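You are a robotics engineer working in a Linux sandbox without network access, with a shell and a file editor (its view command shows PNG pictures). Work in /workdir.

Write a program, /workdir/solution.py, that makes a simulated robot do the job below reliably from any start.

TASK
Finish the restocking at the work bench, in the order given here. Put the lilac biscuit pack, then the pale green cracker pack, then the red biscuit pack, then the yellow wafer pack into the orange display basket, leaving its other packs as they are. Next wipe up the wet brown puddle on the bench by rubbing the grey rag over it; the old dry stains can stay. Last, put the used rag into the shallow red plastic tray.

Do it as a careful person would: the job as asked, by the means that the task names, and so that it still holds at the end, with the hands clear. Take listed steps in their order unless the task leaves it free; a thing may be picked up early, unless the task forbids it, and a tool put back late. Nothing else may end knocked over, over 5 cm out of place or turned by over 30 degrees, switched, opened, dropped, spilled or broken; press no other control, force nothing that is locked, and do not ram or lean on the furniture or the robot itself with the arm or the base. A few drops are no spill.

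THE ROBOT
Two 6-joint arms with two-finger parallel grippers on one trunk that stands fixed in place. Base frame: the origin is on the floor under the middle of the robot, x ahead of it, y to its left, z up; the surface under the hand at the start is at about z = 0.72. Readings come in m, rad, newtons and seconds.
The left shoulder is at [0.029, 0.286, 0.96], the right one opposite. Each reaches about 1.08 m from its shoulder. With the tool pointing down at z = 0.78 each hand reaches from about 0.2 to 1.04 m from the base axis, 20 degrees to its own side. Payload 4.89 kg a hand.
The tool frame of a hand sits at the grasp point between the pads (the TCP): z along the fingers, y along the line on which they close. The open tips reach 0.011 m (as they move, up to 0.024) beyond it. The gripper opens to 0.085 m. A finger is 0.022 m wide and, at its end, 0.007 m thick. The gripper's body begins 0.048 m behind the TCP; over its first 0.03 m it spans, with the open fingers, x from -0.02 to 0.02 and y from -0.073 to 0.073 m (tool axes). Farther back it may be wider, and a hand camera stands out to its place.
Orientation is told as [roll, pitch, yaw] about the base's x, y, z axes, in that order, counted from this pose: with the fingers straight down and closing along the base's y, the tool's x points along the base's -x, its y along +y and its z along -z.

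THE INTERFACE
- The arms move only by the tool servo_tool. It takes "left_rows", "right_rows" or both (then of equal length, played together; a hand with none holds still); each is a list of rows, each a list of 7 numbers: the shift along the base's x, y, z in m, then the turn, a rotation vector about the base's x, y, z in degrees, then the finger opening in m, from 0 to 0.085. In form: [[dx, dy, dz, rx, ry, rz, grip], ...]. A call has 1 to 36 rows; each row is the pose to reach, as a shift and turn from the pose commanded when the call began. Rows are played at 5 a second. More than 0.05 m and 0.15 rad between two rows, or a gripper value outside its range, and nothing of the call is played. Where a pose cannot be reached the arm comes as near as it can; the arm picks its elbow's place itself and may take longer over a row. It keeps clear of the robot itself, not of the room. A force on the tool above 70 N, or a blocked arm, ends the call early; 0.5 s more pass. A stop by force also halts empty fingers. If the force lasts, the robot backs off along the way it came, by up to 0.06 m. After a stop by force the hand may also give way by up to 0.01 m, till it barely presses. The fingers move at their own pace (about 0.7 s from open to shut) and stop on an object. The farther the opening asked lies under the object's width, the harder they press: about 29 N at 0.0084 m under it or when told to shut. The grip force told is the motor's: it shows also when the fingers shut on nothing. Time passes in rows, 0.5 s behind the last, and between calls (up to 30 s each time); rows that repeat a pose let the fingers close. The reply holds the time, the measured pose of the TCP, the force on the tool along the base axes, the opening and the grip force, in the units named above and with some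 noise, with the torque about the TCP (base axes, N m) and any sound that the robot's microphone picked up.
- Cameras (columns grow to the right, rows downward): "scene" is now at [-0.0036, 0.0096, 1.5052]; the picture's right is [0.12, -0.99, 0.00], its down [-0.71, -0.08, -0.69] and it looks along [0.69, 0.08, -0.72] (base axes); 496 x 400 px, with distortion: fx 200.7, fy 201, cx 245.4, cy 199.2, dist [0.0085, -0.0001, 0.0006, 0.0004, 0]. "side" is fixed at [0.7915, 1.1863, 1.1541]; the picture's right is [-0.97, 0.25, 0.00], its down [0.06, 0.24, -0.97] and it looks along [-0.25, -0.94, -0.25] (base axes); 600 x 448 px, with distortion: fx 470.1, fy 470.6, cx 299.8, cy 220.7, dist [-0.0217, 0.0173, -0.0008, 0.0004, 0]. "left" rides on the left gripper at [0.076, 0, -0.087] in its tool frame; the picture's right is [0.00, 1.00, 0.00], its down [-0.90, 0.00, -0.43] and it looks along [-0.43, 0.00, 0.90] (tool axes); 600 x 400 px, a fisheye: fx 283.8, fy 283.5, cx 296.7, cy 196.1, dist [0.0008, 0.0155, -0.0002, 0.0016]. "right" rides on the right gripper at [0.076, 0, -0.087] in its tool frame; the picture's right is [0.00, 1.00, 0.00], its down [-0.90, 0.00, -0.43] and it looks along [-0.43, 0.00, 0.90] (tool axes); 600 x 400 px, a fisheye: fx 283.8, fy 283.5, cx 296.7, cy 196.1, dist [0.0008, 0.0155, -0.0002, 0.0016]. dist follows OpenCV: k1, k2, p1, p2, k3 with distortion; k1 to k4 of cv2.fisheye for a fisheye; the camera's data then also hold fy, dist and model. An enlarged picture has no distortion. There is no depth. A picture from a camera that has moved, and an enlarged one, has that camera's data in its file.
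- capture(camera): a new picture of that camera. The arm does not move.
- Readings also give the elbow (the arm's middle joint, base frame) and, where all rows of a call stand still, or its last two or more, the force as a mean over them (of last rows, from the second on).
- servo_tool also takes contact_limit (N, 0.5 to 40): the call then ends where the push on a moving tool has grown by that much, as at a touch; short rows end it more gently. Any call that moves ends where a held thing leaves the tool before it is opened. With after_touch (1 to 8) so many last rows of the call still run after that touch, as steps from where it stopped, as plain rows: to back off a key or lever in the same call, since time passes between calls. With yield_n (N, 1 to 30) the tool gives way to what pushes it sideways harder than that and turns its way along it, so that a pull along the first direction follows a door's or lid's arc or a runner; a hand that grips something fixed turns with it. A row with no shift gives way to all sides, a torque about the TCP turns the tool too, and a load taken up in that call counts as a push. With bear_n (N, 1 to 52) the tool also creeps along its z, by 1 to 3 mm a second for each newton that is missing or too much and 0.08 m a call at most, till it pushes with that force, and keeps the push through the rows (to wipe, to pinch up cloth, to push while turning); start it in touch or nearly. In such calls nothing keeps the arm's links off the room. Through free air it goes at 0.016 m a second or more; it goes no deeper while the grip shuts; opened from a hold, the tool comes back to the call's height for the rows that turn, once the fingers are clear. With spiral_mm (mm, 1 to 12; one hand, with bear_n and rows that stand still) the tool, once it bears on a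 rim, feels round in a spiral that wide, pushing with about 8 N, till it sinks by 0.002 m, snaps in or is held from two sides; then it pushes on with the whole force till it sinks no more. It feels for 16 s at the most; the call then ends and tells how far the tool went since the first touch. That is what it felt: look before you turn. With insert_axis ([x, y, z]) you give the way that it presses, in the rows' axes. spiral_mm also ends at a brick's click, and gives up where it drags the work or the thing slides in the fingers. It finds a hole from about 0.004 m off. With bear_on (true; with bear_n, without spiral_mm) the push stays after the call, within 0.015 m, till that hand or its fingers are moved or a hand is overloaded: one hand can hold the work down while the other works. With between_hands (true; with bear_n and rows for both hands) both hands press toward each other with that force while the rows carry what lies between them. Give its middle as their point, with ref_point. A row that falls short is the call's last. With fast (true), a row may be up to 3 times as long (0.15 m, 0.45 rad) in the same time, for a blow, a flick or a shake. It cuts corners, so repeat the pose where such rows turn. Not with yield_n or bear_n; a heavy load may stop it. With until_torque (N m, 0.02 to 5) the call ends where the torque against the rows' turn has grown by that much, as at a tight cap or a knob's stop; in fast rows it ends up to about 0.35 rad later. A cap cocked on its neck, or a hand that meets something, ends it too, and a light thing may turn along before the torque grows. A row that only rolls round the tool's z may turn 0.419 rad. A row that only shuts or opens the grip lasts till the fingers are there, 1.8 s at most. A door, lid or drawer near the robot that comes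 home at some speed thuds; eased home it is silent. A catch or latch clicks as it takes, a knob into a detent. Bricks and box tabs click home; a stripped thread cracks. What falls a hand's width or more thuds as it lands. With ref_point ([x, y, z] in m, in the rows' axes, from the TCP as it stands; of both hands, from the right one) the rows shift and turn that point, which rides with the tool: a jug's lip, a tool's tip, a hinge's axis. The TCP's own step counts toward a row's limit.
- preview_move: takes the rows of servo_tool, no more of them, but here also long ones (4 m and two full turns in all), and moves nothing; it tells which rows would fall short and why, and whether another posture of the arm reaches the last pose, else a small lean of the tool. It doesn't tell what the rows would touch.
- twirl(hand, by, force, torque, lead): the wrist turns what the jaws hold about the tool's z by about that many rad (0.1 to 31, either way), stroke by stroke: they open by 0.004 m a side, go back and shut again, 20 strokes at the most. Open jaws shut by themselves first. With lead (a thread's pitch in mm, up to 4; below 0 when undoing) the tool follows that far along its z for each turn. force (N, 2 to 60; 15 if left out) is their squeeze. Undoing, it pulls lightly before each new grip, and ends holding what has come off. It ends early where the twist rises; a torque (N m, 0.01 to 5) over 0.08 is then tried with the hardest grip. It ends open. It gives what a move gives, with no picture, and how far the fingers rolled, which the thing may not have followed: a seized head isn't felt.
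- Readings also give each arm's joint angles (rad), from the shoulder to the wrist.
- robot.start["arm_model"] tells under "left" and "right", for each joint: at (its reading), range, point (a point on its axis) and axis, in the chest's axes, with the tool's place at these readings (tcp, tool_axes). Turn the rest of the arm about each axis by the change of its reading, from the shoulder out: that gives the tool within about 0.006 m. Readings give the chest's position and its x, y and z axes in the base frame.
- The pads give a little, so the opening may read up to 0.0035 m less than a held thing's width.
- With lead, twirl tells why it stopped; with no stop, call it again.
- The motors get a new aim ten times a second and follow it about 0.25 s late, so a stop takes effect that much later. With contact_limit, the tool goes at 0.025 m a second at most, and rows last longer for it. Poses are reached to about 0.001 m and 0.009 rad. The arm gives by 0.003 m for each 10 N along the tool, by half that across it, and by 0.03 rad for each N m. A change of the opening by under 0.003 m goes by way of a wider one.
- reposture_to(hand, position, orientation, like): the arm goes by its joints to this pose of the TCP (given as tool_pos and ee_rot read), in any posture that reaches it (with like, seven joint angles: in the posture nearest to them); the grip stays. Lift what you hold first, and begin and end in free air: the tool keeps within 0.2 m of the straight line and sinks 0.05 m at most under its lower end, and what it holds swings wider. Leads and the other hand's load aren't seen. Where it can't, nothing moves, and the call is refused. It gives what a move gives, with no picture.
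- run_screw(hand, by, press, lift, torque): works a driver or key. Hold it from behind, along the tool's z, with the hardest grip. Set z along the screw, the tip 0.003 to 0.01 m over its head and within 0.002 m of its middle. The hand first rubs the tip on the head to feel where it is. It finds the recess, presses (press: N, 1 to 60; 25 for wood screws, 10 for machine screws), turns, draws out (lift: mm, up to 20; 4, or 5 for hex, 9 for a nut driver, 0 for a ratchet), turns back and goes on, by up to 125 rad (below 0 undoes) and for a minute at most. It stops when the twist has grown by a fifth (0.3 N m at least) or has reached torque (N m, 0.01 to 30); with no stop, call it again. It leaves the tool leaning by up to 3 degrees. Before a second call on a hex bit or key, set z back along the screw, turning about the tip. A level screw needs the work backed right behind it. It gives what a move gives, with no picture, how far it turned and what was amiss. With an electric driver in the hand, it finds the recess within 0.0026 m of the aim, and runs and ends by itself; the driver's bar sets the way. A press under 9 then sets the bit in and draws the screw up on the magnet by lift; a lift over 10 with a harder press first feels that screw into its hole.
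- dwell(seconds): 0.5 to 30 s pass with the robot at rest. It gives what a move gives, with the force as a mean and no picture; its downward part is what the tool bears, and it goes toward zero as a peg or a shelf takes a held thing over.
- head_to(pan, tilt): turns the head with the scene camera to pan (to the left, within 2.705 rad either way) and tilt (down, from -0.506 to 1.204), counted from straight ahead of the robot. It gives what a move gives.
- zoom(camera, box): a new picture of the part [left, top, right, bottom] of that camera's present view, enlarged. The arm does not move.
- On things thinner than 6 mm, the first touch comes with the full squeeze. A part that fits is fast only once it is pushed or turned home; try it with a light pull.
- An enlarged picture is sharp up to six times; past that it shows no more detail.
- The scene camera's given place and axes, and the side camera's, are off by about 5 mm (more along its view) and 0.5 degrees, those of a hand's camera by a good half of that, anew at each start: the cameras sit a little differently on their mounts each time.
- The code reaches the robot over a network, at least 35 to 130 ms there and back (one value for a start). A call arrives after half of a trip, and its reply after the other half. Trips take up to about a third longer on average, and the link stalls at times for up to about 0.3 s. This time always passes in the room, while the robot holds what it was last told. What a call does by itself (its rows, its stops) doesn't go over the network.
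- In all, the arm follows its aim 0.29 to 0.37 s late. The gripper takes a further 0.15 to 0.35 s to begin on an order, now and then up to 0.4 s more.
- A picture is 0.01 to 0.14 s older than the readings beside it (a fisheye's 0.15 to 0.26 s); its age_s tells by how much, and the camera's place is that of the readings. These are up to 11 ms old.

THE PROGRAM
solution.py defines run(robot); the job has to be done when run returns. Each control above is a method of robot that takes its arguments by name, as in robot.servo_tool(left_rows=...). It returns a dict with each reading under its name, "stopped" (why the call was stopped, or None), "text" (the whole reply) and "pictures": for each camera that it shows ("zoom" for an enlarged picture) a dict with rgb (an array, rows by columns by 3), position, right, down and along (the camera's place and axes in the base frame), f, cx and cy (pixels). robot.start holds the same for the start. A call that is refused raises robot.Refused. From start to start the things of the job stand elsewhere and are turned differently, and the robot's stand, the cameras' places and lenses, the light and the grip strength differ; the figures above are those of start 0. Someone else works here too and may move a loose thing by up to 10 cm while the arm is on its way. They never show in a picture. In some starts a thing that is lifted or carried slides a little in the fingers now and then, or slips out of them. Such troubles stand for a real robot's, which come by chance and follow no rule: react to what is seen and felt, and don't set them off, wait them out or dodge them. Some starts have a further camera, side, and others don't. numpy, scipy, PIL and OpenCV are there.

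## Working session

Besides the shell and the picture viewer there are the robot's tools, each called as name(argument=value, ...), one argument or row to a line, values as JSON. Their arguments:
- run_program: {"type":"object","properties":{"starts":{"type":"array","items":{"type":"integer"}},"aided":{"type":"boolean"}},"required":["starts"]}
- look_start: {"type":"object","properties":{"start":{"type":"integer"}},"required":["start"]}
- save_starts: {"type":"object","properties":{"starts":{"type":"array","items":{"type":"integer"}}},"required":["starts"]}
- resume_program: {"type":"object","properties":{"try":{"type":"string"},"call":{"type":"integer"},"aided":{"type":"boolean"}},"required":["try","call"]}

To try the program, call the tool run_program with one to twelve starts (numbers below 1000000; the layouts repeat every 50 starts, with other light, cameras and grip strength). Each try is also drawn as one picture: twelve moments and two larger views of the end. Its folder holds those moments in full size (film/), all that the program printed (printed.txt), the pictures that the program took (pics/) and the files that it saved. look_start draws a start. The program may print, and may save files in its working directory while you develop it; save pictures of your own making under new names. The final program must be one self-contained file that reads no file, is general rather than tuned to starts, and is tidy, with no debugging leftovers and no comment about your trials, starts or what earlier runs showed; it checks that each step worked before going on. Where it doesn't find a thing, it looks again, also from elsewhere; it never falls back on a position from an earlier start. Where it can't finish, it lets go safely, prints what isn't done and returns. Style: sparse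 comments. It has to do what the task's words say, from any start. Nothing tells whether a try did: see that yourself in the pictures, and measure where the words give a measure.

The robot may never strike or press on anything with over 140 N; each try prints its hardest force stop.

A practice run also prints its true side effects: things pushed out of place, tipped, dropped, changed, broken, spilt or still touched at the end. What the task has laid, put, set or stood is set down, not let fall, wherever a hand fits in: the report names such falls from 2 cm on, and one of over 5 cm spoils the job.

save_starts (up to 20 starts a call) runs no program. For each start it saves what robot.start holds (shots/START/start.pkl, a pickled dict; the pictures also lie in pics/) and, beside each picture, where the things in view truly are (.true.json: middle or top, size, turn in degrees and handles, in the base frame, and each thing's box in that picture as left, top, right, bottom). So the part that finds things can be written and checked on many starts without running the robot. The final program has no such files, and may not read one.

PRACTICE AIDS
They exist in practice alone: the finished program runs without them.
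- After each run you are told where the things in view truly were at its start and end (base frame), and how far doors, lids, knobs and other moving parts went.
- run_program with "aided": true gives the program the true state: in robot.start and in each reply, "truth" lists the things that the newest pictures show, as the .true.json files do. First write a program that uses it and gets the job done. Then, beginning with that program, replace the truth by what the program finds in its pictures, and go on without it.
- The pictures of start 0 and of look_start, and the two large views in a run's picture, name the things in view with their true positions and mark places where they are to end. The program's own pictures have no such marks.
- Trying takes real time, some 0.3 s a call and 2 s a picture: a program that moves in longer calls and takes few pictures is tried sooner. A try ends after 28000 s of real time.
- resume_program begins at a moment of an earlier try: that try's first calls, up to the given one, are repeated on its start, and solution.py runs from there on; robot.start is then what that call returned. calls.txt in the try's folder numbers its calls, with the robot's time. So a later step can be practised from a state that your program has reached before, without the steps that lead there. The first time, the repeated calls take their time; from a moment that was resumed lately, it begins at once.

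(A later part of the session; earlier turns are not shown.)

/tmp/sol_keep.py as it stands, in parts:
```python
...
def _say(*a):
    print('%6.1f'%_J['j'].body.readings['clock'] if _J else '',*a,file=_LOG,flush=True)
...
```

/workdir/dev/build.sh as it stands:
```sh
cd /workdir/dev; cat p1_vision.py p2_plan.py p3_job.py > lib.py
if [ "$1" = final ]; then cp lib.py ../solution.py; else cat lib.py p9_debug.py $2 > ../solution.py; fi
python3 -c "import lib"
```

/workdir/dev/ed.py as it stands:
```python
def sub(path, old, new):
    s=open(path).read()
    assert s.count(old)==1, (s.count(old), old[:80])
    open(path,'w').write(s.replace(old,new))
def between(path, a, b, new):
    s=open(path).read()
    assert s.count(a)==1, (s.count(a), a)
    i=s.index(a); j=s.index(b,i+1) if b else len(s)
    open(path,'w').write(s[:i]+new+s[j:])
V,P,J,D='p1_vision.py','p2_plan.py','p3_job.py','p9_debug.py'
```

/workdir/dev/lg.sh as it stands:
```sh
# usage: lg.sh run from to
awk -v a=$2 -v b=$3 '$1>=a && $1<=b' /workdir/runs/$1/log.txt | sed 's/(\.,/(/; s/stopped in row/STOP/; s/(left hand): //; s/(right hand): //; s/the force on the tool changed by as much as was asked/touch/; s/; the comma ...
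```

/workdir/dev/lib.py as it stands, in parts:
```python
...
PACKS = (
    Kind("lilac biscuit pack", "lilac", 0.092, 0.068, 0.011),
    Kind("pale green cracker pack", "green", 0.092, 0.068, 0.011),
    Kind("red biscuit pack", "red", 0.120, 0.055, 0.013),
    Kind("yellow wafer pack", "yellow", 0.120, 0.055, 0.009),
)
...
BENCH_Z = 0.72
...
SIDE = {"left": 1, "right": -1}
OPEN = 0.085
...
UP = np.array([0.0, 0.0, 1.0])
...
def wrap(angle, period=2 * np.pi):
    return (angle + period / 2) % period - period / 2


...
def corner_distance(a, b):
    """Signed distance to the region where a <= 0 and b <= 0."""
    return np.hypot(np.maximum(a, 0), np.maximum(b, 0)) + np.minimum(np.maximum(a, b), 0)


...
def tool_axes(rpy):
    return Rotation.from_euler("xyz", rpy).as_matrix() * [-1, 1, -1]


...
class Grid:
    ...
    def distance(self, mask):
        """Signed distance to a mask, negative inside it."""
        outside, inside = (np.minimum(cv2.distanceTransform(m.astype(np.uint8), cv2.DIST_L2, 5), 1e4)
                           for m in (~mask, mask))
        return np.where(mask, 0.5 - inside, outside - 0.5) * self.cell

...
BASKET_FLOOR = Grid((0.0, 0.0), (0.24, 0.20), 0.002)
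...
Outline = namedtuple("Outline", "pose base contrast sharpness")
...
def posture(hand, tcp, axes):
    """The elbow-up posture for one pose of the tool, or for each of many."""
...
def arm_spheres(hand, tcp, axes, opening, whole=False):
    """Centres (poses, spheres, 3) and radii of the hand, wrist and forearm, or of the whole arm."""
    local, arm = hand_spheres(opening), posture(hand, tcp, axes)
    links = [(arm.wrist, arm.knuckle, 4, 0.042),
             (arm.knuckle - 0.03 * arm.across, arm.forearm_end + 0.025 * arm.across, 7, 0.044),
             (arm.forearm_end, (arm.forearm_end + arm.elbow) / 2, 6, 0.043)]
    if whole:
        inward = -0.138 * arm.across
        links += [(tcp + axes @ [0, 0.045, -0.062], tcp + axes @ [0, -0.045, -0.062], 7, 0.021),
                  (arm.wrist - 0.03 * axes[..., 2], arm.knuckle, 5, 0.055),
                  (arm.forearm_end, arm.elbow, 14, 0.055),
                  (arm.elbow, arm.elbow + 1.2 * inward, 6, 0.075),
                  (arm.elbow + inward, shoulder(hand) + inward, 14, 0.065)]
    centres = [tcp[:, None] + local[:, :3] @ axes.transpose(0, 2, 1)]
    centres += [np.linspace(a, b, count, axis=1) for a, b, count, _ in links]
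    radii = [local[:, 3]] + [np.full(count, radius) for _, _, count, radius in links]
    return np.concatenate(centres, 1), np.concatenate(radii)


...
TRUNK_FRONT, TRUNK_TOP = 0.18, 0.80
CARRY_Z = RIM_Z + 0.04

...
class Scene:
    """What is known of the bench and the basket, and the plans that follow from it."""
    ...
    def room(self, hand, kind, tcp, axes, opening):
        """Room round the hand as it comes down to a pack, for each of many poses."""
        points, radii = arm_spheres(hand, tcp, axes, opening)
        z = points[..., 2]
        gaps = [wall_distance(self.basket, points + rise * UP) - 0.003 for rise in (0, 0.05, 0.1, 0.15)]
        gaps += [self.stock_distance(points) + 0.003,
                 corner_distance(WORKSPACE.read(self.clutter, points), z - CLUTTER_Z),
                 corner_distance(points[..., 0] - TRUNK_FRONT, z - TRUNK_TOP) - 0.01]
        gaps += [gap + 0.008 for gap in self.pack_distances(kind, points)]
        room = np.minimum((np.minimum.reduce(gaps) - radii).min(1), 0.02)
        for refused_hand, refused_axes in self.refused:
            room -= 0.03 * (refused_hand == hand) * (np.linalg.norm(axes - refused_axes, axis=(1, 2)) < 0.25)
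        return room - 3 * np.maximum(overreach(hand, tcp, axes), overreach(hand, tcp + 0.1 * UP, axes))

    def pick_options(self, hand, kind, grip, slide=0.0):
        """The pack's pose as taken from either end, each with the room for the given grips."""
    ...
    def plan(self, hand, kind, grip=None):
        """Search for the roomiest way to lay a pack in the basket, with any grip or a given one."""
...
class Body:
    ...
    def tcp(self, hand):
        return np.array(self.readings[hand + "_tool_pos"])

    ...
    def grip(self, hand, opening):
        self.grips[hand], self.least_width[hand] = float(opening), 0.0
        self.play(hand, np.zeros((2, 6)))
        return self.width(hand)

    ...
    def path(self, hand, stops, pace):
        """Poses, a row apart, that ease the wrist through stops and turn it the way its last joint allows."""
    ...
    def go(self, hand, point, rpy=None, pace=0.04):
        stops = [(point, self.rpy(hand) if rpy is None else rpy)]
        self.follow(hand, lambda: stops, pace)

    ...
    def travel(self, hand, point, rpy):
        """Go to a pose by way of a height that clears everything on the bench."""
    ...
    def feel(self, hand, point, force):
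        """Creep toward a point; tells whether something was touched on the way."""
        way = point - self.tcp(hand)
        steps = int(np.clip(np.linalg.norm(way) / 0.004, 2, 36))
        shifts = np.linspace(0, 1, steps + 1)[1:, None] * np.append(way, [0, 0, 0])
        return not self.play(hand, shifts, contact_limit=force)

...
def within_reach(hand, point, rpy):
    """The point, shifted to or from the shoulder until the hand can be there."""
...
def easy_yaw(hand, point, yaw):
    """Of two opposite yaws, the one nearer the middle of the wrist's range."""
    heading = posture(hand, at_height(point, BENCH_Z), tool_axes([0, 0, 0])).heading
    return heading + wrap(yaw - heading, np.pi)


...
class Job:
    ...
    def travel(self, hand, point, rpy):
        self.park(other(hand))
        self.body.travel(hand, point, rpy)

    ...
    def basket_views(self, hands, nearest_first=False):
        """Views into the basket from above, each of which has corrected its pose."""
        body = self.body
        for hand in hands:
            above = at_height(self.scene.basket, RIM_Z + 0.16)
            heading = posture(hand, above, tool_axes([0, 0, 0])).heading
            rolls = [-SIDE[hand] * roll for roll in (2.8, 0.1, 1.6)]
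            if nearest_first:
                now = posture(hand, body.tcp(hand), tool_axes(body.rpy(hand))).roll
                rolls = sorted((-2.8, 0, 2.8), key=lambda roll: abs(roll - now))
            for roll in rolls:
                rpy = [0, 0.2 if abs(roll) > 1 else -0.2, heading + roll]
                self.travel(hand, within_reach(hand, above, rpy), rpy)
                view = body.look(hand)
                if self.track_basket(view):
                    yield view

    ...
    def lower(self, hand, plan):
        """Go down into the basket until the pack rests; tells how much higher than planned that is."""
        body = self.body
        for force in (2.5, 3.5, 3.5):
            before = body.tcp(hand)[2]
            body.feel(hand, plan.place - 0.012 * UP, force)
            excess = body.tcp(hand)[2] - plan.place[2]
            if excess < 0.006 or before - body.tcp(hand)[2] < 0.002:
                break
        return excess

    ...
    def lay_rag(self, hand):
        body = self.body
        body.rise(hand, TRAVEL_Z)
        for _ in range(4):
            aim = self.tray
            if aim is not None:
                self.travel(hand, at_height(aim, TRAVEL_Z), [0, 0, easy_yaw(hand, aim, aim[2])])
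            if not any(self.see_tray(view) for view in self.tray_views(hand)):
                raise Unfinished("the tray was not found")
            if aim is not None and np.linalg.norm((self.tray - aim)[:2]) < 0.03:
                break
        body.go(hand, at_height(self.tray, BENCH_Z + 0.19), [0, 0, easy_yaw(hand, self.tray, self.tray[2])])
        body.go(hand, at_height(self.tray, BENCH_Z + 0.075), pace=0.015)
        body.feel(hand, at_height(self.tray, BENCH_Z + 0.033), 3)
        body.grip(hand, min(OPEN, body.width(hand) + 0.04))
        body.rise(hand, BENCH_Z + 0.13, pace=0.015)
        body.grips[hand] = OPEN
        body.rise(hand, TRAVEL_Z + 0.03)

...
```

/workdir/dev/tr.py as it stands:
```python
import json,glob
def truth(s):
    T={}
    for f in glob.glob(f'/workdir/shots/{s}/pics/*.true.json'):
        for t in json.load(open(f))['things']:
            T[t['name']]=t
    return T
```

```bash
cd /workdir/dev && cat > /tmp/e.py <<'E'
import sys; sys.path.insert(0,'.')
from ed import *
sub(V,'''    links = [(arm.wrist, arm.knuckle, 4, 0.042),
             (arm.knuckle - 0.03 * arm.across, arm.forearm_end + 0.025 * arm.across, 7, 0.044),
             (arm.forearm_end, (arm.forearm_end + arm.elbow) / 2, 6, 0.043)]
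''','''    # The wrist's sensor does not feel these links, so they are drawn thicker than they are.
    links = [(arm.wrist, 1.4 * arm.knuckle - 0.4 * arm.wrist, 6, 0.05),
             (arm.knuckle, arm.forearm_end + 0.035 * arm.across, 7, 0.05),
             (arm.forearm_end, (arm.forearm_end + arm.elbow) / 2, 6, 0.05)]
''')
sub(V,'''                  (arm.wrist - 0.03 * axes[..., 2], arm.knuckle, 5, 0.055),
''','''                  (arm.wrist - 0.03 * axes[..., 2], arm.knuckle, 5, 0.055),
''')
sub(P,'''                 corner_distance(points[..., 0] - TRUNK_FRONT, z - TRUNK_TOP) - 0.01]
''','''                 corner_distance(points[..., 0] - TRUNK_FRONT, z - TRUNK_TOP) - 0.01,
                 np.linalg.norm(points[..., :2] - IDLE_ARM * [1, -SIDE[hand]], axis=-1) - IDLE_ARM_RADIUS]
''')
sub(P,'''CARRY_Z =''','''IDLE_ARM, IDLE_ARM_RADIUS = np.array([0.10, 0.36]), 0.125
CARRY_Z =''')
sub(J,'''            before = body.tcp(hand)[2]
            body.feel(hand, plan.place - 0.012 * UP, force)
            excess = body.tcp(hand)[2] - plan.place[2]
            if excess < 0.006 or before - body.tcp(hand)[2] < 0.002:
                break
''','''            before = body.tcp(hand)[2]
            touched = body.feel(hand, plan.place - 0.012 * UP, force)
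            excess = body.tcp(hand)[2] - plan.place[2]
            if not touched or excess < 0.006 or before - body.tcp(hand)[2] < 0.002:
                break
''')
between(J,'''            rolls = [-SIDE[hand] * roll''','''                self.travel(hand, within_reach(hand, above''','''            # The picture's wider side runs along the basket.
            rolls = wrap(self.scene.basket[2] - heading + np.pi * np.array([0.5, -0.5, 0])).clip(-2.8, 2.8)
            if nearest_first:
                now = posture(hand, body.tcp(hand), tool_axes(body.rpy(hand))).roll
                rolls = sorted(rolls[:2], key=lambda roll: abs(roll - now))
            for roll in rolls:
                rpy = [0, 0.2 if abs(roll) > 0.9 else -0.2, heading + roll]
''')
sub(J,'''[0, 0, easy_yaw(hand, aim, aim[2])])''','''[0, 0, easy_yaw(hand, aim, aim[2] + np.pi / 2)])''')
E
python3 /tmp/e.py && sh build.sh && cat > t4.py <<'E'
from lib import *
from tr import truth
import time,sys
np.set_printoptions(precision=0,suppress=True,linewidth=200)
N=['tea biscuit pack','cracker pack','cream biscuit pack','wafer pack']
def scene(s):
    T=truth(s); rag=np.array(T['dust rag']['centre'][:2]); t=T.get('orange display basket',{'top':rag+[0.284,-0.369],'yaw':90})
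    S=Scene(); S.basket=np.array([*t['top'][:2],np.radians(t['yaw'])]); x,y=np.moveaxis(BASKET_FLOOR.xy,-1,0)
    S.stock=BASKET_FLOOR.distance((x<-0.049)&(y>-0.105)|(x>0.086)&(y>0.052))
    S.packs={k:Outline(np.array([*T[n]['centre'][:2],np.radians(T[n]['yaw'])]),BENCH_Z,1,1) for k,n in zip(PACKS,N) if n in T}
    return S
if __name__=='__main__':
  for s in map(int,sys.argv[1:]):
    S=scene(s)
    print('start',s,S.basket*100,end=': ')
    for k in PACKS:
        if k not in S.packs: continue
        t0=time.time(); P=[S.plan(h,k) for h in SIDE]; p=max(P,key=lambda p:p.score)
        room=max(r[0] for r,_ in S.pick_options(p.hand,k,p.grip))
        print(p.hand[0],'c%.0f r%.0f l%.0f'%(p.clearance*1000,room*1000,np.degrees(p.grip.lean)),p.spot[:2]*1000,'t%.0f'%(p.top*1000-726),end=' | ')
        S.laid[k]=(p.spot,p.top); del S.packs[k]
    print('%.1fs'%(time.time()-t0))
E
(python3 t4.py $(seq 0 19) > /tmp/a.txt &  python3 t4.py $(seq 20 39) > /tmp/b.txt; wait); cat /tmp/a.txt /tmp/b.txt | tr -s ' '
```

```text
start 0 [101. 2. 157.]: l c15 r-52 l-18 [19. 49.] t11 | l c17 r-52 l-23 [102. -17.] t11 | l c22 r-25 l-28 [101. -33.] t24 | r c9 r-52 l16 [32. 43.] t20 | 3.9s
start 1 [ 91. -3. 157.]: l c22 r11 l17 [ 70. -58.] t11 | l c20 r-45 l-18 [30. 17.] t11 | l c22 r-52 l19 [ 71. -57.] t24 | r c15 r-52 l18 [32. 37.] t20 | 3.2s
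start 2 [ 96. -8. 157.]: r c18 r-52 l15 [19. 35.] t11 | l c19 r-13 l-26 [104. -26.] t11 | r c18 r-52 l15 [22. 19.] t24 | r c22 r-52 l13 [22. 18.] t33 | 3.2s
start 3 [ 96. -8. 157.]: r c18 r-9 l-4 [20. 49.] t11 | r c18 r-52 l-15 [20. 51.] t22 | r c16 r-52 l12 [20. 51.] t35 | l c18 r-47 l-25 [116. -30.] t9 | 3.8s
start 4 [101. 2. 157.]: l c22 r-18 l27 [30. 8.] t11 | l c17 r-52 l15 [28. 26.] t22 | l c10 r20 l-14 [125. -32.] t13 | l c16 r-52 l24 [25. 29.] t31 | 4.2s
start 5 [101. 2. 157.]: l c18 r-39 l17 [28. 25.] t11 | l c15 r-52 l-22 [26. 29.] t22 | l c12 r-52 l-16 [120. -27.] t13 | r c16 r-52 l25 [36. 33.] t31 | 3.8s
start 6 [101. 2. 157.]: l c17 r-5 l-27 [ 93. -19.] t11 | l c16 r-52 l-16 [15. 52.] t11 | l c14 r-52 l15 [25. 53.] t24 | r c15 r-52 l21 [28. 51.] t33 | 3.4s
start 7 [ 96. -3. 157.]: r c17 r-52 l17 [19. 46.] t11 | l c22 r-32 l25 [109. -38.] t11 | l c19 r-52 l-17 [109. -35.] t24 | r c12 r-19 l7 [19. 46.] t20 | 3.3s
start 8 [101. 2. 157.]: l c21 r-41 l28 [32. 13.] t11 | l c16 r-52 l16 [27. 26.] t22 | l c9 r-52 l-18 [124. -23.] t13 | l c14 r-52 l-20 [122. -28.] t22 | 3.6s
start 9 [101. -8. 157.]: r c17 r-29 l29 [50. 7.] t11 | r c17 r-52 l-12 [31. 24.] t22 | r c18 r-52 l-21 [33. 19.] t35 | r c22 r-18 l-29 [43. 16.] t44 | 3.4s
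start 10 [ 96. -3. 157.]: l c17 r-16 l17 [19. 30.] t11 | r c18 r-52 l-16 [22. 38.] t22 | l c15 r-52 l16 [109. -30.] t13 | l c19 r-52 l-17 [110. -36.] t22 | 3.7s
start 11 [101. 2. 157.]: l c16 r20 l11 [17. 47.] t11 | l c17 r-52 l-22 [100. -17.] t11 | r c15 r-52 l27 [31. 48.] t24 | l c18 r-52 l25 [20. 43.] t33 | 4.7s
start 12 [ 96. -8. 157.]: r c22 r4 l24 [30. -2.] t11 | r c22 r-28 l27 [34. -1.] t22 | l c10 r-52 l-22 [124. -27.] t13 | r c22 r-52 l-16 [33. -1.] t31 | 4.8s
start 13 [101. -8. 157.]: r c17 r-47 l-27 [51. 13.] t11 | r c17 r-47 l28 [52. 12.] t22 | r c22 r-52 l23 [43. 18.] t35 | r c21 r-52 l25 [42. 17.] t44 | 4.7s
start 14 [101. 2. 157.]: l c22 r-20 l29 [31. 12.] t11 | l c20 r-38 l-20 [30. 12.] t22 | l c9 r-52 l-18 [125. -24.] t13 | l c20 r20 l20 [31. 11.] t31 | 5.0s
start 15 [101. 2. 157.]: l c14 r2 l12 [24. 40.] t11 | l c15 r-52 l-21 [26. 29.] t22 | l c10 r-52 l-17 [119. -24.] t13 | l c18 r-52 l20 [24. 39.] t31 | 4.7s
start 16 [ 91. -8. 157.]: r c22 r14 l-15 [ 66. -54.] t11 | l c18 r-52 l16 [21. 34.] t11 | r c22 r20 l-13 [ 60. -42.] t24 | r c22 r-52 l16 [ 65. -50.] t33 | 4.2s
start 17 [92. 1. 3.]: r c22 r20 l-13 [ 30. -54.] t11 | l c18 r20 l-13 [20. 45.] t11 | r c22 r20 l-16 [ 41. -54.] t24 | r c22 r20 l-16 [ 41. -54.] t33 | 3.8s
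start 18 [ 96. -8. 157.]: r c18 r-52 l15 [19. 35.] t11 | r c18 r-52 l16 [20. 36.] t22 | l c14 r-52 l-15 [116. -30.] t13 | r c19 r-52 l11 [19. 35.] t31 | 4.8s
start 19 [ 91. 2. 157.]: l c22 r-5 l25 [ 40. -59.] t11 | l c19 r-52 l-15 [19. 25.] t11 | l c19 r-52 l-14 [130. -41.] t13 | l c22 r-52 l16 [ 33. -48.] t20 | 2.9s
start 20 [ 96. -3. 157.]: r c17 r-52 l17 [19. 46.] t11 | l c16 r20 l14 [111. -30.] t11 | r c16 r-52 l17 [32. 39.] t24 | l c17 r-52 l17 [108. -34.] t20 | 3.4s
start 21 [101. -3. 157.]: r c17 r11 l-14 [20. 47.] t11 | r c16 r-52 l23 [18. 55.] t22 | r c17 r-52 l17 [27. 50.] t35 | r c20 r-52 l18 [19. 48.] t44 | 4.2s
start 22 [ 96. -3. 157.]: l c22 r16 l11 [ 90. -25.] t11 | l c16 r-52 l20 [22. 55.] t11 | r c15 r20 l-13 [31. 42.] t24 | l c20 r-52 l-19 [103. -41.] t20 | 2.9s
start 23 [101. -3. 157.]: r c16 r-52 l-16 [20. 52.] t11 | r c17 r-52 l21 [19. 52.] t22 | r c18 r-52 l16 [25. 47.] t35 | l c10 r-52 l-28 [126. -25.] t9 | 3.8s
start 24 [101. 2. 157.]: l c16 r-29 l-17 [32. 15.] t11 | l c16 r-52 l-15 [26. 27.] t22 | l c11 r-52 l-21 [123. -27.] t13 | l c16 r-52 l-21 [122. -28.] t22 | 4.0s
start 25 [ 96. -3. 157.]: l c22 r10 l20 [104. -31.] t11 | l c16 r-52 l16 [26. 39.] t11 | r c16 r-52 l18 [35. 31.] t24 | l c13 r-52 l18 [113. -41.] t20 | 3.5s
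start 26 [ 96. -3. 157.]: r c17 r-9 l1 [20. 55.] t11 | l c15 r-52 l-12 [105. -19.] t11 | r c15 r-52 l18 [31. 44.] t24 | l c15 r-52 l22 [103. -35.] t20 | 3.3s
start 27 [ 96. -3. 157.]: l c22 r-30 l-29 [111. -41.] t11 | l c22 r20 l17 [29. 4.] t11 | l c18 r-52 l-19 [28. 6.] t24 | r c22 r-52 l-18 [29. 4.] t33 | 3.3s
start 28 [ 96. -3. 157.]: l c22 r-47 l-25 [ 96. -37.] t11 | r c18 r-52 l-15 [19. 53.] t11 | r c15 r-52 l18 [32. 41.] t24 | r c16 r-52 l14 [20. 52.] t33 | 3.0s
start 29 [ 93. 1. -312.]: l c22 r-52 l12 [ 22. -41.] t11 | r c18 r-52 l-12 [17. 50.] t11 | r c22 r-52 l17 [114. -40.] t13 | r c22 r-52 l16 [ 30. -39.] t20 | 3.5s
start 30 [ 96. 2. 157.]: l c22 r-39 l-21 [ 78. -53.] t11 | l c17 r-52 l16 [27. 27.] t11 | l c21 r-52 l-17 [ 89. -43.] t24 | l c17 r-52 l-11 [24. 19.] t20 | 3.4s
start 31 [ 96. -3. 157.]: l c22 r4 l26 [31. -6.] t11 | r c20 r-52 l-10 [31. 10.] t22 | l c16 r12 l-17 [117. -56.] t13 | r c21 r-52 l-18 [34. 2.] t31 | 4.4s
start 32 [ 96. -3. 157.]: r c17 r5 l12 [20. 55.] t11 | l c15 r-52 l-12 [111. -20.] t11 | l c16 r-52 l21 [102. -31.] t24 | r c15 r-52 l13 [31. 41.] t20 | 3.4s
start 33 [ 91. -3. 157.]: l c22 r-37 l22 [ 41. -60.] t11 | l c18 r-52 l15 [21. 27.] t11 | l c15 r-52 l-16 [132. -35.] t13 | r c22 r-52 l-17 [ 41. -45.] t20 | 3.8s
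start 34 [ 91. -5. 305.]: l c22 r-52 l11 [ 22. -42.] t11 | r c16 r-52 l-13 [15. 53.] t11 | l c22 r-52 l16 [114. -44.] t13 | r c22 r-52 l-16 [ 26. -44.] t20 | 4.1s
start 35 [ 94. -0. 312.]: l c22 r20 l-7 [ 23. -35.] t11 | r c17 r-52 l-13 [16. 56.] t11 | r c22 r-52 l-16 [114. -41.] t13 | r c22 r-29 l28 [ 25. -39.] t20 | 4.2s
start 36 [ 96. -3. 157.]: r c17 r-52 l17 [19. 46.] t11 | l c22 r-23 l-25 [110. -38.] t11 | r c16 r-52 l18 [32. 38.] t24 | l c15 r-52 l20 [107. -36.] t20 | 4.0s
start 37 [101. -3. 157.]: r c16 r-52 l-16 [20. 52.] t11 | r c17 r-52 l21 [19. 52.] t22 | l c11 r-5 l-28 [124. -31.] t13 | r c16 r-52 l16 [24. 51.] t31 | 4.5s
start 38 [101. -3. 157.]: l c17 r-47 l26 [28. 27.] t11 | r c17 r-52 l-19 [29. 31.] t22 | r c18 r-52 l20 [29. 32.] t35 | l c4 r-52 l-20 [132. -19.] t9 | 4.8s
start 39 [101. -3. 157.]: l c14 r11 l-14 [22. 47.] t11 | l c15 r-5 l20 [25. 45.] t22 | r c16 r-52 l18 [26. 47.] t35 | r c19 r-52 l20 [20. 46.] t44 | 4.6s
```

```bash
cd /workdir/dev && sed -i 's/BASKET_FLOOR.distance((x<-0.049)&(y>-0.105)|(x>0.086)&(y>0.052))/BASKET_FLOOR.distance(((x<-0.049)\&(y>-0.105)|(x>0.086)\&(y>0.052))\&(abs(x)<0.19)\&(abs(y)<0.14))/' t4.py && (python3 t4.py $(seq 0 19) > /tmp/a.txt &  python3 t4.py $(seq 20 39) > /tmp/b.txt; wait); cat /tmp/a.txt /tmp/b.txt | grep -o " c-\?[0-9]* " | sort | uniq -c | sort -k2.2n | tr -s ' \n' ' '; echo; cat /tmp/a.txt /tmp/b.txt | grep -o " r-\?[0-9]\+ " | sort | uniq -c | tr -s ' \n' ' '; echo; cat /tmp/a.txt /tmp/b.txt | grep -o " t[0-9]\+ " | sort | uniq -c | tr -s ' \n' ' '; echo;  cat /tmp/a.txt /tmp/b.txt | grep " r-\| r[0-9] \| c[0-9] " | tr -s ' '
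cat > x_drop.py <<'E'

# forced slips above the basket (practice only)
_rng=np.random.default_rng(); _dropped={}
_lay0=Job.lay
def _lay(self,kind,plan,grip):
    if not _dropped:
        seed=int(abs(self.body.robot.start['pictures']['scene']['position'][0])*1e7)
        _dropped['rng']=np.random.default_rng(seed); _dropped['kinds']=[PACKS[i] for i in _dropped['rng'].permutation(4)[:2]]
    if kind in _dropped['kinds']:
        _dropped['kinds'].remove(kind); r=_dropped['rng']; b=self.body; h=plan.hand
        self.travel(h,plan.entry,plan.rpy)
        if r.uniform()<0.5: b.go(h,plan.entry+r.uniform(0,0.6)*(plan.place-plan.entry),pace=0.03)
        else: b.go(h,plan.entry+np.array([r.uniform(-0.12,0),r.uniform(-0.08,0.03),0.01]),plan.rpy+[0,0,r.uniform(-0.3,0.3)])
        b.grip(h,OPEN); b.grip(h,0); _say('FORCED DROP',kind.colour); raise Lost
    return _lay0(self,kind,plan,grip)
Job.lay=_lay
E
sh build.sh x x_drop.py
```

```text
 1 c11 1 c4 1 c7 2 c10 2 c8 5 c19 5 c20 6 c21 7 c18 8 c12 25 c15 25 c16 33 c22 39 c17 
 1 r-13 1 r-3 1 r11 1 r16 156 r20 
 59 t11 11 t13 13 t20 25 t22 17 t24 7 t31 4 t33 12 t35 5 t44 7 t9 
start 2 [ 96. -8. 157.]: r c22 r20 l-10 [32. -1.] t11 | r c22 r20 l-15 [32. 6.] t22 | r c22 r20 l-12 [31. 5.] t35 | l c8 r20 l-18 [131. -24.] t9 | 5.2s
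start 10 [ 96. -3. 157.]: l c22 r-13 l20 [107. -35.] t11 | r c16 r20 l-11 [21. 51.] t11 | r c15 r20 l13 [32. 42.] t24 | l c17 r20 l23 [106. -35.] t20 | 3.1s
start 15 [101. 2. 157.]: l c16 r20 l14 [28. 25.] t11 | l c16 r20 l-20 [27. 25.] t22 | l c15 r20 l16 [25. 34.] t35 | l c7 r20 l-19 [125. -21.] t9 | 4.2s
start 23 [101. -3. 157.]: r c17 r20 l12 [19. 44.] t11 | r c16 r20 l15 [17. 51.] t22 | r c17 r20 l15 [26. 53.] t35 | l c8 r20 l-25 [125. -25.] t9 | 5.5s
start 37 [101. -3. 157.]: r c17 r20 l12 [19. 44.] t11 | r c16 r20 l15 [17. 51.] t22 | r c17 r20 l15 [26. 53.] t35 | l c4 r20 l-21 [125. -21.] t9 | 4.3s
start 38 [101. -3. 157.]: r c15 r-3 l-29 [47. 17.] t11 | r c17 r20 l19 [29. 27.] t22 | r c17 r20 l-24 [33. 28.] t35 | r c21 r20 l20 [30. 28.] t44 | 4.6s
```

run_program(
  starts=[2,3,10,11,12,13,34,35],
)

```text
start 2: the program ran to its end; ended at 393 s after 161 calls; force stops 0; side effects: cracker was dropped, not set down; cracker pack was let fall 20 cm into its place; picture: runs/012_start2/film.png
truly, at the start (base frame, m): tea biscuit pack middle [0.617, 0.033, 0.725], turned -168.0 degrees; orange display basket top [0.96, -0.082, 0.726], turned 90.0 degrees; cracker pack middle [0.389, -0.135, 0.725], turned -56.0 degrees; cream biscuit pack middle [0.331, -0.284, 0.727], turned 60.0 degrees; wafer pack middle [0.685, -0.157, 0.725], turned -22.0 degrees; dust rag middle [0.676, 0.287, 0.733], its own corners [[0.678, 0.264, 0.723], [0.546, 0.292, 0.723], [0.74, 0.419, 0.724], [0.765, 0.186, 0.725]], 62% lying open; red tray top [0.378, 0.284, 0.724], turned -89.0 degrees
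truly, at the end (base frame, m): tea biscuit pack middle [0.947, -0.016, 0.731], turned 79.0 degrees; orange display basket top [0.96, -0.082, 0.726], turned 90.0 degrees; cracker pack middle [0.878, -0.028, 0.737], turned -148.0 degrees; cream biscuit pack middle [0.965, -0.049, 0.745], turned -2.0 degrees; wafer pack middle [0.994, 0.033, 0.743], turned -1.0 degrees; dust rag middle [0.383, 0.273, 0.747], its own corners [[0.375, 0.256, 0.742], [0.392, 0.331, 0.726], [0.379, 0.269, 0.727], [0.32, 0.219, 0.728]], 26% lying open; red tray top [0.378, 0.284, 0.724], turned -89.0 degrees; crisp bag middle [0.675, -0.69, 0.745], turned 94.0 degrees; sponge middle [0.37, -0.82, 0.736], turned 90.0 degrees; cardboard tray middle [0.676, -0.765, 0.759], turned 90.0 degrees; plastic tray middle [0.378, 0.284, 0.734], turned -89.0 degrees
The pale green cracker pack fell into the basket and could not be taken up again to be set down.

start 3: the program ran to its end; ended at 405 s after 163 calls; force stops 0; side effects: bench crisps was pushed out of place; tea biscuit was dropped, not set down; wafer was dropped, not set down; tea biscuit pack was let fall 14 cm into its place; wafer pack was let fall 16 cm into its place; picture: runs/012_start3/film.png
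truly, at the start (base frame, m): tea biscuit pack middle [0.654, -0.05, 0.725], turned 177.0 degrees; orange display basket top [0.96, -0.082, 0.726], turned 90.0 degrees; cracker pack middle [0.49, -0.339, 0.725], turned 61.0 degrees; cream biscuit pack middle [0.429, -0.533, 0.727], turned 44.0 degrees; wafer pack middle [0.693, -0.171, 0.725], turned 131.0 degrees; dust rag middle [0.676, 0.287, 0.733], its own corners [[0.678, 0.264, 0.723], [0.546, 0.292, 0.723], [0.74, 0.419, 0.724], [0.765, 0.186, 0.725]], 62% lying open; red tray top [0.387, 0.376, 0.724], turned 7.0 degrees
truly, at the end (base frame, m): tea biscuit pack middle [0.947, -0.053, 0.731], turned -51.0 degrees; cracker pack middle [0.93, -0.052, 0.742], turned 123.0 degrees; cream biscuit pack middle [0.939, -0.051, 0.754], turned 31.0 degrees; wafer pack middle [0.972, 0.055, 0.73], turned 179.0 degrees; dust rag middle [0.393, 0.377, 0.746], its own corners [[0.4, 0.359, 0.737], [0.338, 0.397, 0.727], [0.387, 0.352, 0.726], [0.441, 0.31, 0.727]], 26% lying open; red tray top [0.387, 0.376, 0.724], turned 7.0 degrees; plastic tray middle [0.387, 0.376, 0.734], turned 7.0 degrees; crisp bag middle [0.675, -0.69, 0.745], turned 94.0 degrees; sponge middle [0.37, -0.82, 0.736], turned 90.0 degrees; cardboard tray middle [0.676, -0.765, 0.759], turned 90.0 degrees
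The yellow wafer pack fell into the basket and could not be taken up again to be set down.

start 10: the program ran to its end; ended at 261 s after 110 calls; force stops 0; side effects: bench crisps was pushed out of place; tea biscuit was dropped, not set down; tea biscuit pack was let fall 21 cm into its place; picture: runs/012_start10/film.png
truly, at the start (base frame, m): tea biscuit pack middle [0.708, 0.053, 0.725], turned 94.0 degrees; orange display basket top [0.96, -0.032, 0.726], turned 90.0 degrees; cracker pack middle [0.476, -0.462, 0.725], turned 46.0 degrees; cream biscuit pack middle [0.426, -0.107, 0.727], turned -3.0 degrees; wafer pack middle [0.654, -0.234, 0.725], turned 62.0 degrees; dust rag middle [0.676, 0.337, 0.733], its own corners [[0.678, 0.314, 0.723], [0.546, 0.342, 0.723], [0.74, 0.469, 0.724], [0.765, 0.236, 0.725]], 62% lying open; red tray top [0.388, 0.444, 0.724], turned 41.0 degrees
truly, at the end (base frame, m): tea biscuit pack middle [0.897, 0.007, 0.731], turned 111.0 degrees; cracker pack middle [0.476, -0.462, 0.725], turned 46.0 degrees; cream biscuit pack middle [0.426, -0.107, 0.727], turned -3.0 degrees; wafer pack middle [0.654, -0.234, 0.725], turned 62.0 degrees; dust rag middle [0.676, 0.337, 0.733], its own corners [[0.678, 0.314, 0.723], [0.546, 0.342, 0.723], [0.74, 0.469, 0.724], [0.765, 0.236, 0.725]], 62% lying open; red tray top [0.388, 0.444, 0.724], turned 41.0 degrees; plastic tray middle [0.388, 0.444, 0.734], turned 41.0 degrees; crisp bag middle [0.675, -0.64, 0.745], turned 94.0 degrees; sponge middle [0.37, -0.77, 0.736], turned 90.0 degrees; cardboard tray middle [0.676, -0.715, 0.759], turned 90.0 degrees; cake bar middle [0.6, -0.8, 0.733], turned 96.0 degrees
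Stopped: the lilac biscuit pack could not be brought into the basket. Not done: put the lilac biscuit pack into the basket; put the pale green cracker pack into the basket; put the red biscuit pack into the basket; put the yellow wafer pack into the basket; wipe up the puddle; put the rag into the tray.

start 11: the program ran to its end; ended at 414 s after 177 calls; force stops 0; side effects: bench crisps was pushed out of place; tea biscuit was dropped, not set down; cream was dropped, not set down; tea biscuit pack was let fall 10 cm into its place; cream biscuit pack was let fall 10 cm into its place; picture: runs/012_start11/film.png
truly, at the start (base frame, m): tea biscuit pack middle [0.701, 0.054, 0.725], turned -76.0 degrees; cracker pack middle [0.36, -0.347, 0.725], turned -103.0 degrees; cream biscuit pack middle [0.492, -0.423, 0.727], turned 169.0 degrees; wafer pack middle [0.645, -0.342, 0.725], turned 66.0 degrees; dust rag middle [0.726, 0.387, 0.733], its own corners [[0.728, 0.364, 0.723], [0.596, 0.393, 0.723], [0.79, 0.52, 0.724], [0.815, 0.287, 0.725]], 62% lying open; red tray top [0.389, 0.484, 0.724], turned -78.0 degrees
truly, at the end (base frame, m): tea biscuit pack middle [0.958, 0.044, 0.731], turned -74.0 degrees; cracker pack middle [0.96, 0.041, 0.742], turned -75.0 degrees; cream biscuit pack middle [0.959, 0.042, 0.754], turned -154.0 degrees; wafer pack middle [1.041, 0.131, 0.73], turned 171.0 degrees; dust rag middle [0.38, 0.491, 0.746], its own corners [[0.398, 0.515, 0.736], [0.386, 0.427, 0.727], [0.394, 0.511, 0.726], [0.429, 0.564, 0.727]], 25% lying open; red tray top [0.389, 0.484, 0.724], turned -78.0 degrees; plastic tray middle [0.389, 0.484, 0.734], turned -78.0 degrees; sponge middle [0.42, -0.72, 0.736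], turned 90.0 degrees; crisp bag middle [0.725, -0.59, 0.745], turned 94.0 degrees; cake bar middle [0.65, -0.75, 0.733], turned 96.0 degrees; cardboard tray middle [0.726, -0.665, 0.759], turned 90.0 degrees

start 12: the program ran to its end; ended at 320 s after 137 calls; force stops 0; side effects: cracker was dropped, not set down; wafer was dropped, not set down; cracker pack was let fall 11 cm into its place; wafer pack was let fall 15 cm into its place; picture: runs/012_start12/film.png
truly, at the start (base frame, m): tea biscuit pack middle [0.577, -0.032, 0.725], turned -140.0 degrees; orange display basket top [0.96, -0.082, 0.726], turned 90.0 degrees; cracker pack middle [0.394, -0.137, 0.725], turned -138.0 degrees; cream biscuit pack middle [0.492, -0.49, 0.727], turned 99.0 degrees; wafer pack middle [0.565, -0.29, 0.725], turned 135.0 degrees; dust rag middle [0.676, 0.287, 0.733], its own corners [[0.678, 0.264, 0.723], [0.546, 0.292, 0.723], [0.74, 0.419, 0.724], [0.765, 0.186, 0.725]], 62% lying open; red tray top [0.345, 0.392, 0.724], turned -111.0 degrees
truly, at the end (base frame, m): tea biscuit pack middle [0.95, -0.039, 0.731], turned -110.0 degrees; orange display basket top [0.96, -0.082, 0.726], turned 90.0 degrees; cracker pack middle [0.953, -0.043, 0.742], turned -113.0 degrees; cream biscuit pack middle [0.954, -0.045, 0.754], turned 179.0 degrees; wafer pack middle [0.879, -0.084, 0.738], turned 138.0 degrees; dust rag middle [0.35, 0.405, 0.748], its own corners [[0.366, 0.403, 0.736], [0.308, 0.345, 0.727], [0.364, 0.407, 0.727], [0.428, 0.439, 0.727]], 26% lying open; red tray top [0.345, 0.392, 0.724], turned -111.0 degrees; plastic tray middle [0.345, 0.392, 0.734], turned -111.0 degrees; crisp bag middle [0.675, -0.69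, 0.745], turned 94.0 degrees; sponge middle [0.37, -0.82, 0.736], turned 90.0 degrees; cardboard tray middle [0.676, -0.765, 0.759], turned 90.0 degrees
The yellow wafer pack fell into the basket and could not be taken up again to be set down.

start 13: the program ran to its end; ended at 355 s after 153 calls; force stops 0; side effects: cream was dropped, not set down; cream biscuit pack was let fall 11 cm into its place; picture: runs/012_start13/film.png
truly, at the start (base frame, m): tea biscuit pack middle [0.651, -0.188, 0.725], turned 71.0 degrees; orange display basket top [1.01, -0.082, 0.726], turned 90.0 degrees; cracker pack middle [0.532, -0.14, 0.725], turned -19.0 degrees; cream biscuit pack middle [0.399, -0.499, 0.727], turned 124.0 degrees; wafer pack middle [0.609, -0.403, 0.725], turned 153.0 degrees; dust rag middle [0.726, 0.287, 0.733], its own corners [[0.728, 0.264, 0.723], [0.596, 0.293, 0.723], [0.79, 0.42, 0.724], [0.815, 0.187, 0.725]], 62% lying open; red tray top [0.415, 0.247, 0.724], turned 26.0 degrees
truly, at the end (base frame, m): tea biscuit pack middle [0.969, -0.059, 0.731], turned 92.0 degrees; cracker pack middle [0.962, -0.061, 0.742], turned -91.0 degrees; cream biscuit pack middle [0.962, -0.053, 0.754], turned 31.0 degrees; wafer pack middle [0.964, -0.055, 0.765], turned 29.0 degrees; dust rag middle [0.423, 0.253, 0.749], its own corners [[0.425, 0.241, 0.739], [0.355, 0.261, 0.728], [0.419, 0.237, 0.726], [0.486, 0.209, 0.727]], 25% lying open; red tray top [0.415, 0.247, 0.724], turned 26.0 degrees; sponge middle [0.42, -0.82, 0.736]; crisp bag middle [0.725, -0.69, 0.745], turned 94.0 degrees

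start 34: the program ran to its end; ended at 462 s after 196 calls; force stops 0; side effects: tea biscuit was dropped, not set down; tea biscuit pack was let fall 15 cm into its place; picture: runs/012_start34/film.png
truly, at the start (base frame, m): tea biscuit pack middle [0.536, -0.1, 0.725], turned -36.0 degrees; orange display basket top [0.906, -0.047, 0.726], turned 175.0 degrees; cracker pack middle [0.455, -0.264, 0.725], turned 4.0 degrees; cream biscuit pack middle [0.315, -0.208, 0.727], turned 72.0 degrees; wafer pack middle [0.601, -0.443, 0.725], turned 151.0 degrees; dust rag middle [0.676, 0.287, 0.733], its own corners [[0.678, 0.264, 0.723], [0.546, 0.293, 0.723], [0.74, 0.42, 0.724], [0.765, 0.187, 0.725]], 62% lying open; red tray top [0.388, 0.372, 0.724], turned -163.0 degrees; crisp bag middle [0.675, -0.69, 0.745], turned 94.0 degrees
truly, at the end (base frame, m): tea biscuit pack middle [0.885, -0.035, 0.731], turned -2.0 degrees; orange display basket top [0.906, -0.047, 0.726], turned 175.0 degrees; cracker pack middle [0.888, -0.036, 0.742], turned -6.0 degrees; cream biscuit pack middle [0.798, 0.007, 0.732], turned 75.0 degrees; wafer pack middle [0.799, 0.011, 0.743], turned 73.0 degrees; dust rag middle [0.397, 0.378, 0.744], its own corners [[0.399, 0.342, 0.731], [0.344, 0.406, 0.727], [0.389, 0.369, 0.728], [0.507, 0.332, 0.731]], 33% lying open; red tray top [0.388, 0.372, 0.724], turned -163.0 degrees; plastic tray middle [0.388, 0.372, 0.734], turned -163.0 degrees; crisp bag middle [0.675, -0.69, 0.745], turned 94.0 degrees; sponge middle [0.37, -0.82, 0.736]; cardboard tray middle [0.676, -0.765, 0.759], turned 90.0 degrees

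start 35: the program ran to its end; ended at 566 s after 237 calls; force stops 0; side effects: bench crisps was pushed out of place; wafer was dropped, not set down; wafer pack was let fall 15 cm into its place; picture: runs/012_start35/film.png
truly, at the start (base frame, m): tea biscuit pack middle [0.609, 0.09, 0.725], turned 63.0 degrees; orange display basket top [0.945, -0.001, 0.726], turned 179.0 degrees; cracker pack middle [0.348, -0.437, 0.725], turned -158.0 degrees; cream biscuit pack middle [0.46, -0.416, 0.727], turned -73.0 degrees; wafer pack middle [0.541, -0.069, 0.725], turned -50.0 degrees; dust rag middle [0.676, 0.337, 0.733], its own corners [[0.678, 0.314, 0.723], [0.546, 0.342, 0.723], [0.74, 0.469, 0.724], [0.765, 0.236, 0.725]], 62% lying open; red tray top [0.368, 0.366, 0.724], turned 43.0 degrees
truly, at the end (base frame, m): tea biscuit pack middle [0.915, 0.047, 0.731], turned -174.0 degrees; orange display basket top [0.945, -0.001, 0.726], turned 180.0 degrees; cracker pack middle [0.923, -0.052, 0.731], turned 7.0 degrees; cream biscuit pack middle [0.901, 0.047, 0.743], turned 3.0 degrees; wafer pack middle [0.925, -0.055, 0.741], turned -108.0 degrees; dust rag middle [0.373, 0.375, 0.742], its own corners [[0.396, 0.356, 0.737], [0.313, 0.363, 0.726], [0.378, 0.362, 0.727], [0.461, 0.363, 0.729]], 29% lying open; red tray top [0.368, 0.366, 0.724], turned 43.0 degrees; crisp bag middle [0.675, -0.64, 0.745], turned 94.0 degrees; sponge middle [0.37, -0.77, 0.736], turned 90.0 degrees; plastic tray middle [0.368, 0.366, 0.734], turned 43.0 degrees; cardboard tray middle [0.676, -0.715, 0.759], turned 90.0 degrees; cake bar middle [0.6, -0.8, 0.733], turned 96.0 degrees
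```

```bash
cd /workdir && sh dev/lg.sh 012_start10 15 150 190 | grep -v "plan (\|inhand"
```

```text
  15.8   play right 22  [0.812 -0.160 1.048] [0.002 0.166 2.580] err2 F [-0.4, 0.2, -0.2] w 0.0853 0.0
  17.9   play right 7  [0.882 -0.064 1.042] [0.002 0.200 3.075] err3 F [0.4, -0.1, 0.0] w 0.0853 0.0
  17.9 refine_basket (V5,[0.962 -0.030 1.591]) -> ([0.963 -0.030 1.558],0.8682)
  17.9 find_on_bench (V0,dark red,0.6000) -> ([0.389 0.442 0.715],0.7200,0.7149,1.5442)
  17.9 find_on_bench (V0,lilac,0.7500,.) -> ([0.708 0.051 1.643],0.7200,0.9979,2.3350)
  17.9 find_on_bench (V0,green,0.7500,.) -> ([0.477 -0.464 0.788],0.7200,0.9260,1.6755)
  17.9 find_on_bench (V0,red,0.7500,.) -> ([0.428 -0.108 3.084],0.7200,1.0000,2.3274)
  17.9 find_on_bench (V0,yellow,0.7500,.) -> ([0.655 -0.239 1.074],0.7200,0.9881,1.9863)
  17.9 find_puddle (V0) -> arr(661, 2)
  17.9 find_rag (V0) -> (arr(3749, 2),[0.655 0.329 2.626])
  17.9 survey (.) -> None
  17.9 way_out (lilac,arr(417, 681)) -> [-0.038 0.014 0.000]
  17.9 press_pose (lilac,[-0.038 0.014 0.000]) -> (0.0200,left,[0.702 0.048 0.757],[0.048 -0.178 -0.189])
  27.0   play right 22  [0.522 -0.482 1.065] [-0.002 0.033 0.490] err1 F [-0.5, 1.6, 0.4] w 0.0853 0.0
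  29.1   play right 7  [0.469 -0.562 1.070] [0.000 0.000 0.000] err2 F [-0.2, 1.4, -0.3] w 0.0853 0.0
  34.2   play left 22  [0.705 0.046 0.810] [0.044 -0.180 -0.190] err4 F [0.3, 0.9, 0.2] w 0.0 28.5
  34.2 find_on_bench (V6,lilac,0.4500,.) -> ([0.708 0.053 1.641],0.7200,0.9604,2.6661)
  38.2   play left 18 {'contact_limit': 3} [0.701 0.051 0.756] [0.044 -0.178 -0.191] err19 F [0.2, -0.7, 1.4] w 0.0 28.1 STOP 15 touch
  42.9   play left 20 {'bear_n': 3} [0.664 0.064 0.756] [0.044 -0.180 -0.190] err1 F [0.8, -0.2, 4.3] w 0.0 27.8
  45.4   play left 9  [0.663 0.063 0.856] [0.044 -0.178 -0.190] err1 F [0.9, -0.1, 0.0] w 0.0 27.6
  45.4 find_on_bench (V7,lilac,0.4500,.) -> ([0.669 0.066 1.645],0.7200,1.0000,2.7982)
  47.8   play left 6  [0.662 0.063 0.963] [0.044 -0.178 -0.190] err2 F [-0.1, -0.2, -0.8] w 0.0 28.2
  47.8 slide_pack (lilac) -> True
  55.5   play left 25  [0.670 0.074 0.795] [0.002 0.229 1.648] err2 F [0.3, 0.0, 0.2] w 0.0852 0.1
  55.5 find_on_bench (V8,lilac,0.4500,.) -> ([0.670 0.066 1.644],0.7200,1.0000,2.8330)
  57.5   play left 4  [0.670 0.077 0.761] [0.004 0.229 1.639] err3 F [-0.7, -0.7, 0.4] w 0.0852 0.0
  59.1   play left 5 {'contact_limit': 4} [0.668 0.073 0.741] [0.004 0.229 1.639] err2 F [-0.3, 0.5, 0.6] w 0.0852 0.2
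  59.1 find_on_bench (V9,lilac,0.4500,.) -> ([0.669 0.066 1.652],0.7200,0.9432,2.5416)
  61.7   play left 2  [0.668 0.073 0.742] [0.004 0.229 1.639] err0 F [0.3, 0.7, -0.7] w 0.0674 37.9
  61.7 pick (lilac,P) -> (0.2298,0.0036)
  65.6   play left 16  [0.914 0.024 0.945] [0.000 0.228 2.227] err1 F [0.0, 0.6, -0.4] w 0.0674 37.8
  67.1   play left 4  [0.898 0.003 0.954] [0.000 0.230 2.115] err2 F [0.1, -0.9, 0.1] w 0.0674 37.0
  68.6   play left 2  [0.898 0.003 0.954] [0.000 0.230 2.115] err0 F [-0.1, -0.5, 0.0] w 0.0855 0.1 heard: thud
  70.7   play left 2  [0.898 0.003 0.954] [0.000 0.230 2.115] err0 F [0.0, 0.2, 0.1] w 0.0 31.2
  70.7 FORCED DROP lilac
  72.6   play left 2  [0.898 0.003 0.954] [0.000 0.230 2.115] err0 F [-0.6, -0.3, -0.4] w 0.0679 0.1
  77.7   play left 22  [0.471 0.559 1.067] [-0.002 0.003 0.002] err3 F [-0.1, 0.0, 0.7] w 0.0679 0.0
  78.8 find_on_bench (V10,lilac,0.4500,.) -> ([1.033 -0.437 1.450],0.7200,0.5201,1.1090)
  78.8 locate (lilac) -> ([1.033 -0.437 1.450],0.7200,0.5201,1.1090)
  78.8 way_out (lilac,arr(417, 681)) -> [-0.070 -0.121 0.000]
  78.8 press_pose (lilac,[-0.070 -0.121 0.000]) -> (0.0052,right,[1.031 -0.474 0.757],[0.031 0.552 -2.125])
  88.8   play right 28  [1.030 -0.476 0.812] [0.033 0.550 -2.124] err3 F [1.3, 0.6, 0.3] w 0.0 30.7
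  88.8 find_on_bench (V11,lilac,0.4500,.) -> None
  93.3   play right 18 {'contact_limit': 3} [1.033 -0.473 0.750] [0.033 0.550 -2.124] err12 F [0.7, -0.8, 1.8] w 0.0 28.0 STOP 18 touch
  98.0   play right 20 {'bear_n': 3} [0.972 -0.584 0.747] [0.049 0.567 -2.112] err14 F [4.4, 6.5, 21.5] w 0.0 27.8
 100.5   play right 9  [0.967 -0.586 0.847] [0.033 0.550 -2.124] err12 F [-0.4, 1.2, -0.7] w 0.0 31.0 clock: 100.5 | left_tool_pos: [0.4713, 0.5592, 1.0674] | left_ee_rot: [-0.002, 0.003, 0.
 101.8   play right 3  [0.967 -0.586 0.846] [0.033 0.550 -2.124] err0 F [0.5, 0.3, 0.0] w 0.0 30.6
 103.3   play right 4  [0.973 -0.584 0.856] [0.047 0.569 -2.117] err2 F [-0.6, -0.4, 0.1] w 0.0 30.8
 103.3 find_on_bench (V12,lilac,0.4500,.) -> None
 105.6   play right 6  [0.975 -0.586 0.963] [0.047 0.569 -2.117] err3 F [-0.7, -0.1, -0.7] w 0.0 30.8
 105.6 slide_pack (lilac) -> True
 111.1   play right 24  [0.470 -0.559 1.069] [-0.004 0.000 0.004] err1 F [0.1, 0.1, 0.4] w 0.0 30.9
 112.2 find_on_bench (V13,lilac,0.4500,.) -> ([0.923 -0.315 1.716],0.7200,0.5496,0.9407)
 112.2 locate (lilac) -> ([0.923 -0.315 1.716],0.7200,0.5496,0.9407)
 120.4   play right 22  [0.924 -0.339 0.794] [0.002 0.051 1.718] err3 F [0.8, -0.4, 0.1] w 0.0849 0.1
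 120.4 find_on_bench (V14,lilac,0.4500,.) -> None
 120.4 pick (lilac,P) -> None
 123.5   play right 10  [0.924 -0.340 0.946] [0.002 0.051 1.718] err2 F [-0.4, 0.1, -1.1] w 0.0849 0.1
 127.6   play right 17  [0.470 -0.561 1.070] [-0.002 0.002 -0.005] err1 F [0.4, -0.6, 0.4] w 0.0849 0.1
 128.7 find_on_bench (V15,lilac,0.4500,.) -> ([0.923 -0.315 1.705],0.7200,0.5481,0.9499)
 128.7 locate (lilac) -> ([0.923 -0.315 1.705],0.7200,0.5481,0.9499)
 136.3   play right 22  [0.926 -0.334 0.796] [0.005 0.024 1.705] err4 F [-0.6, -0.8, 0.5] w 0.0849 0.1
 136.3 find_on_bench (V16,lilac,0.4500,.) -> None
 136.3 pick (lilac,P) -> None
 139.4   play right 9  [0.926 -0.334 0.941] [0.005 0.024 1.705] err3 F [-0.4, 0.6, 0.7] w 0.0849 0.0
 143.7   play right 18  [0.470 -0.561 1.070] [-0.005 0.006 0.006] err1 F [0.3, -0.6, -0.8] w 0.0849 0.0
 144.7 find_on_bench (V17,lilac,0.4500,.) -> ([0.923 -0.315 1.706],0.7200,0.5605,0.9707)
 144.7 locate (lilac) -> ([0.923 -0.315 1.706],0.7200,0.5605,0.9707)
```

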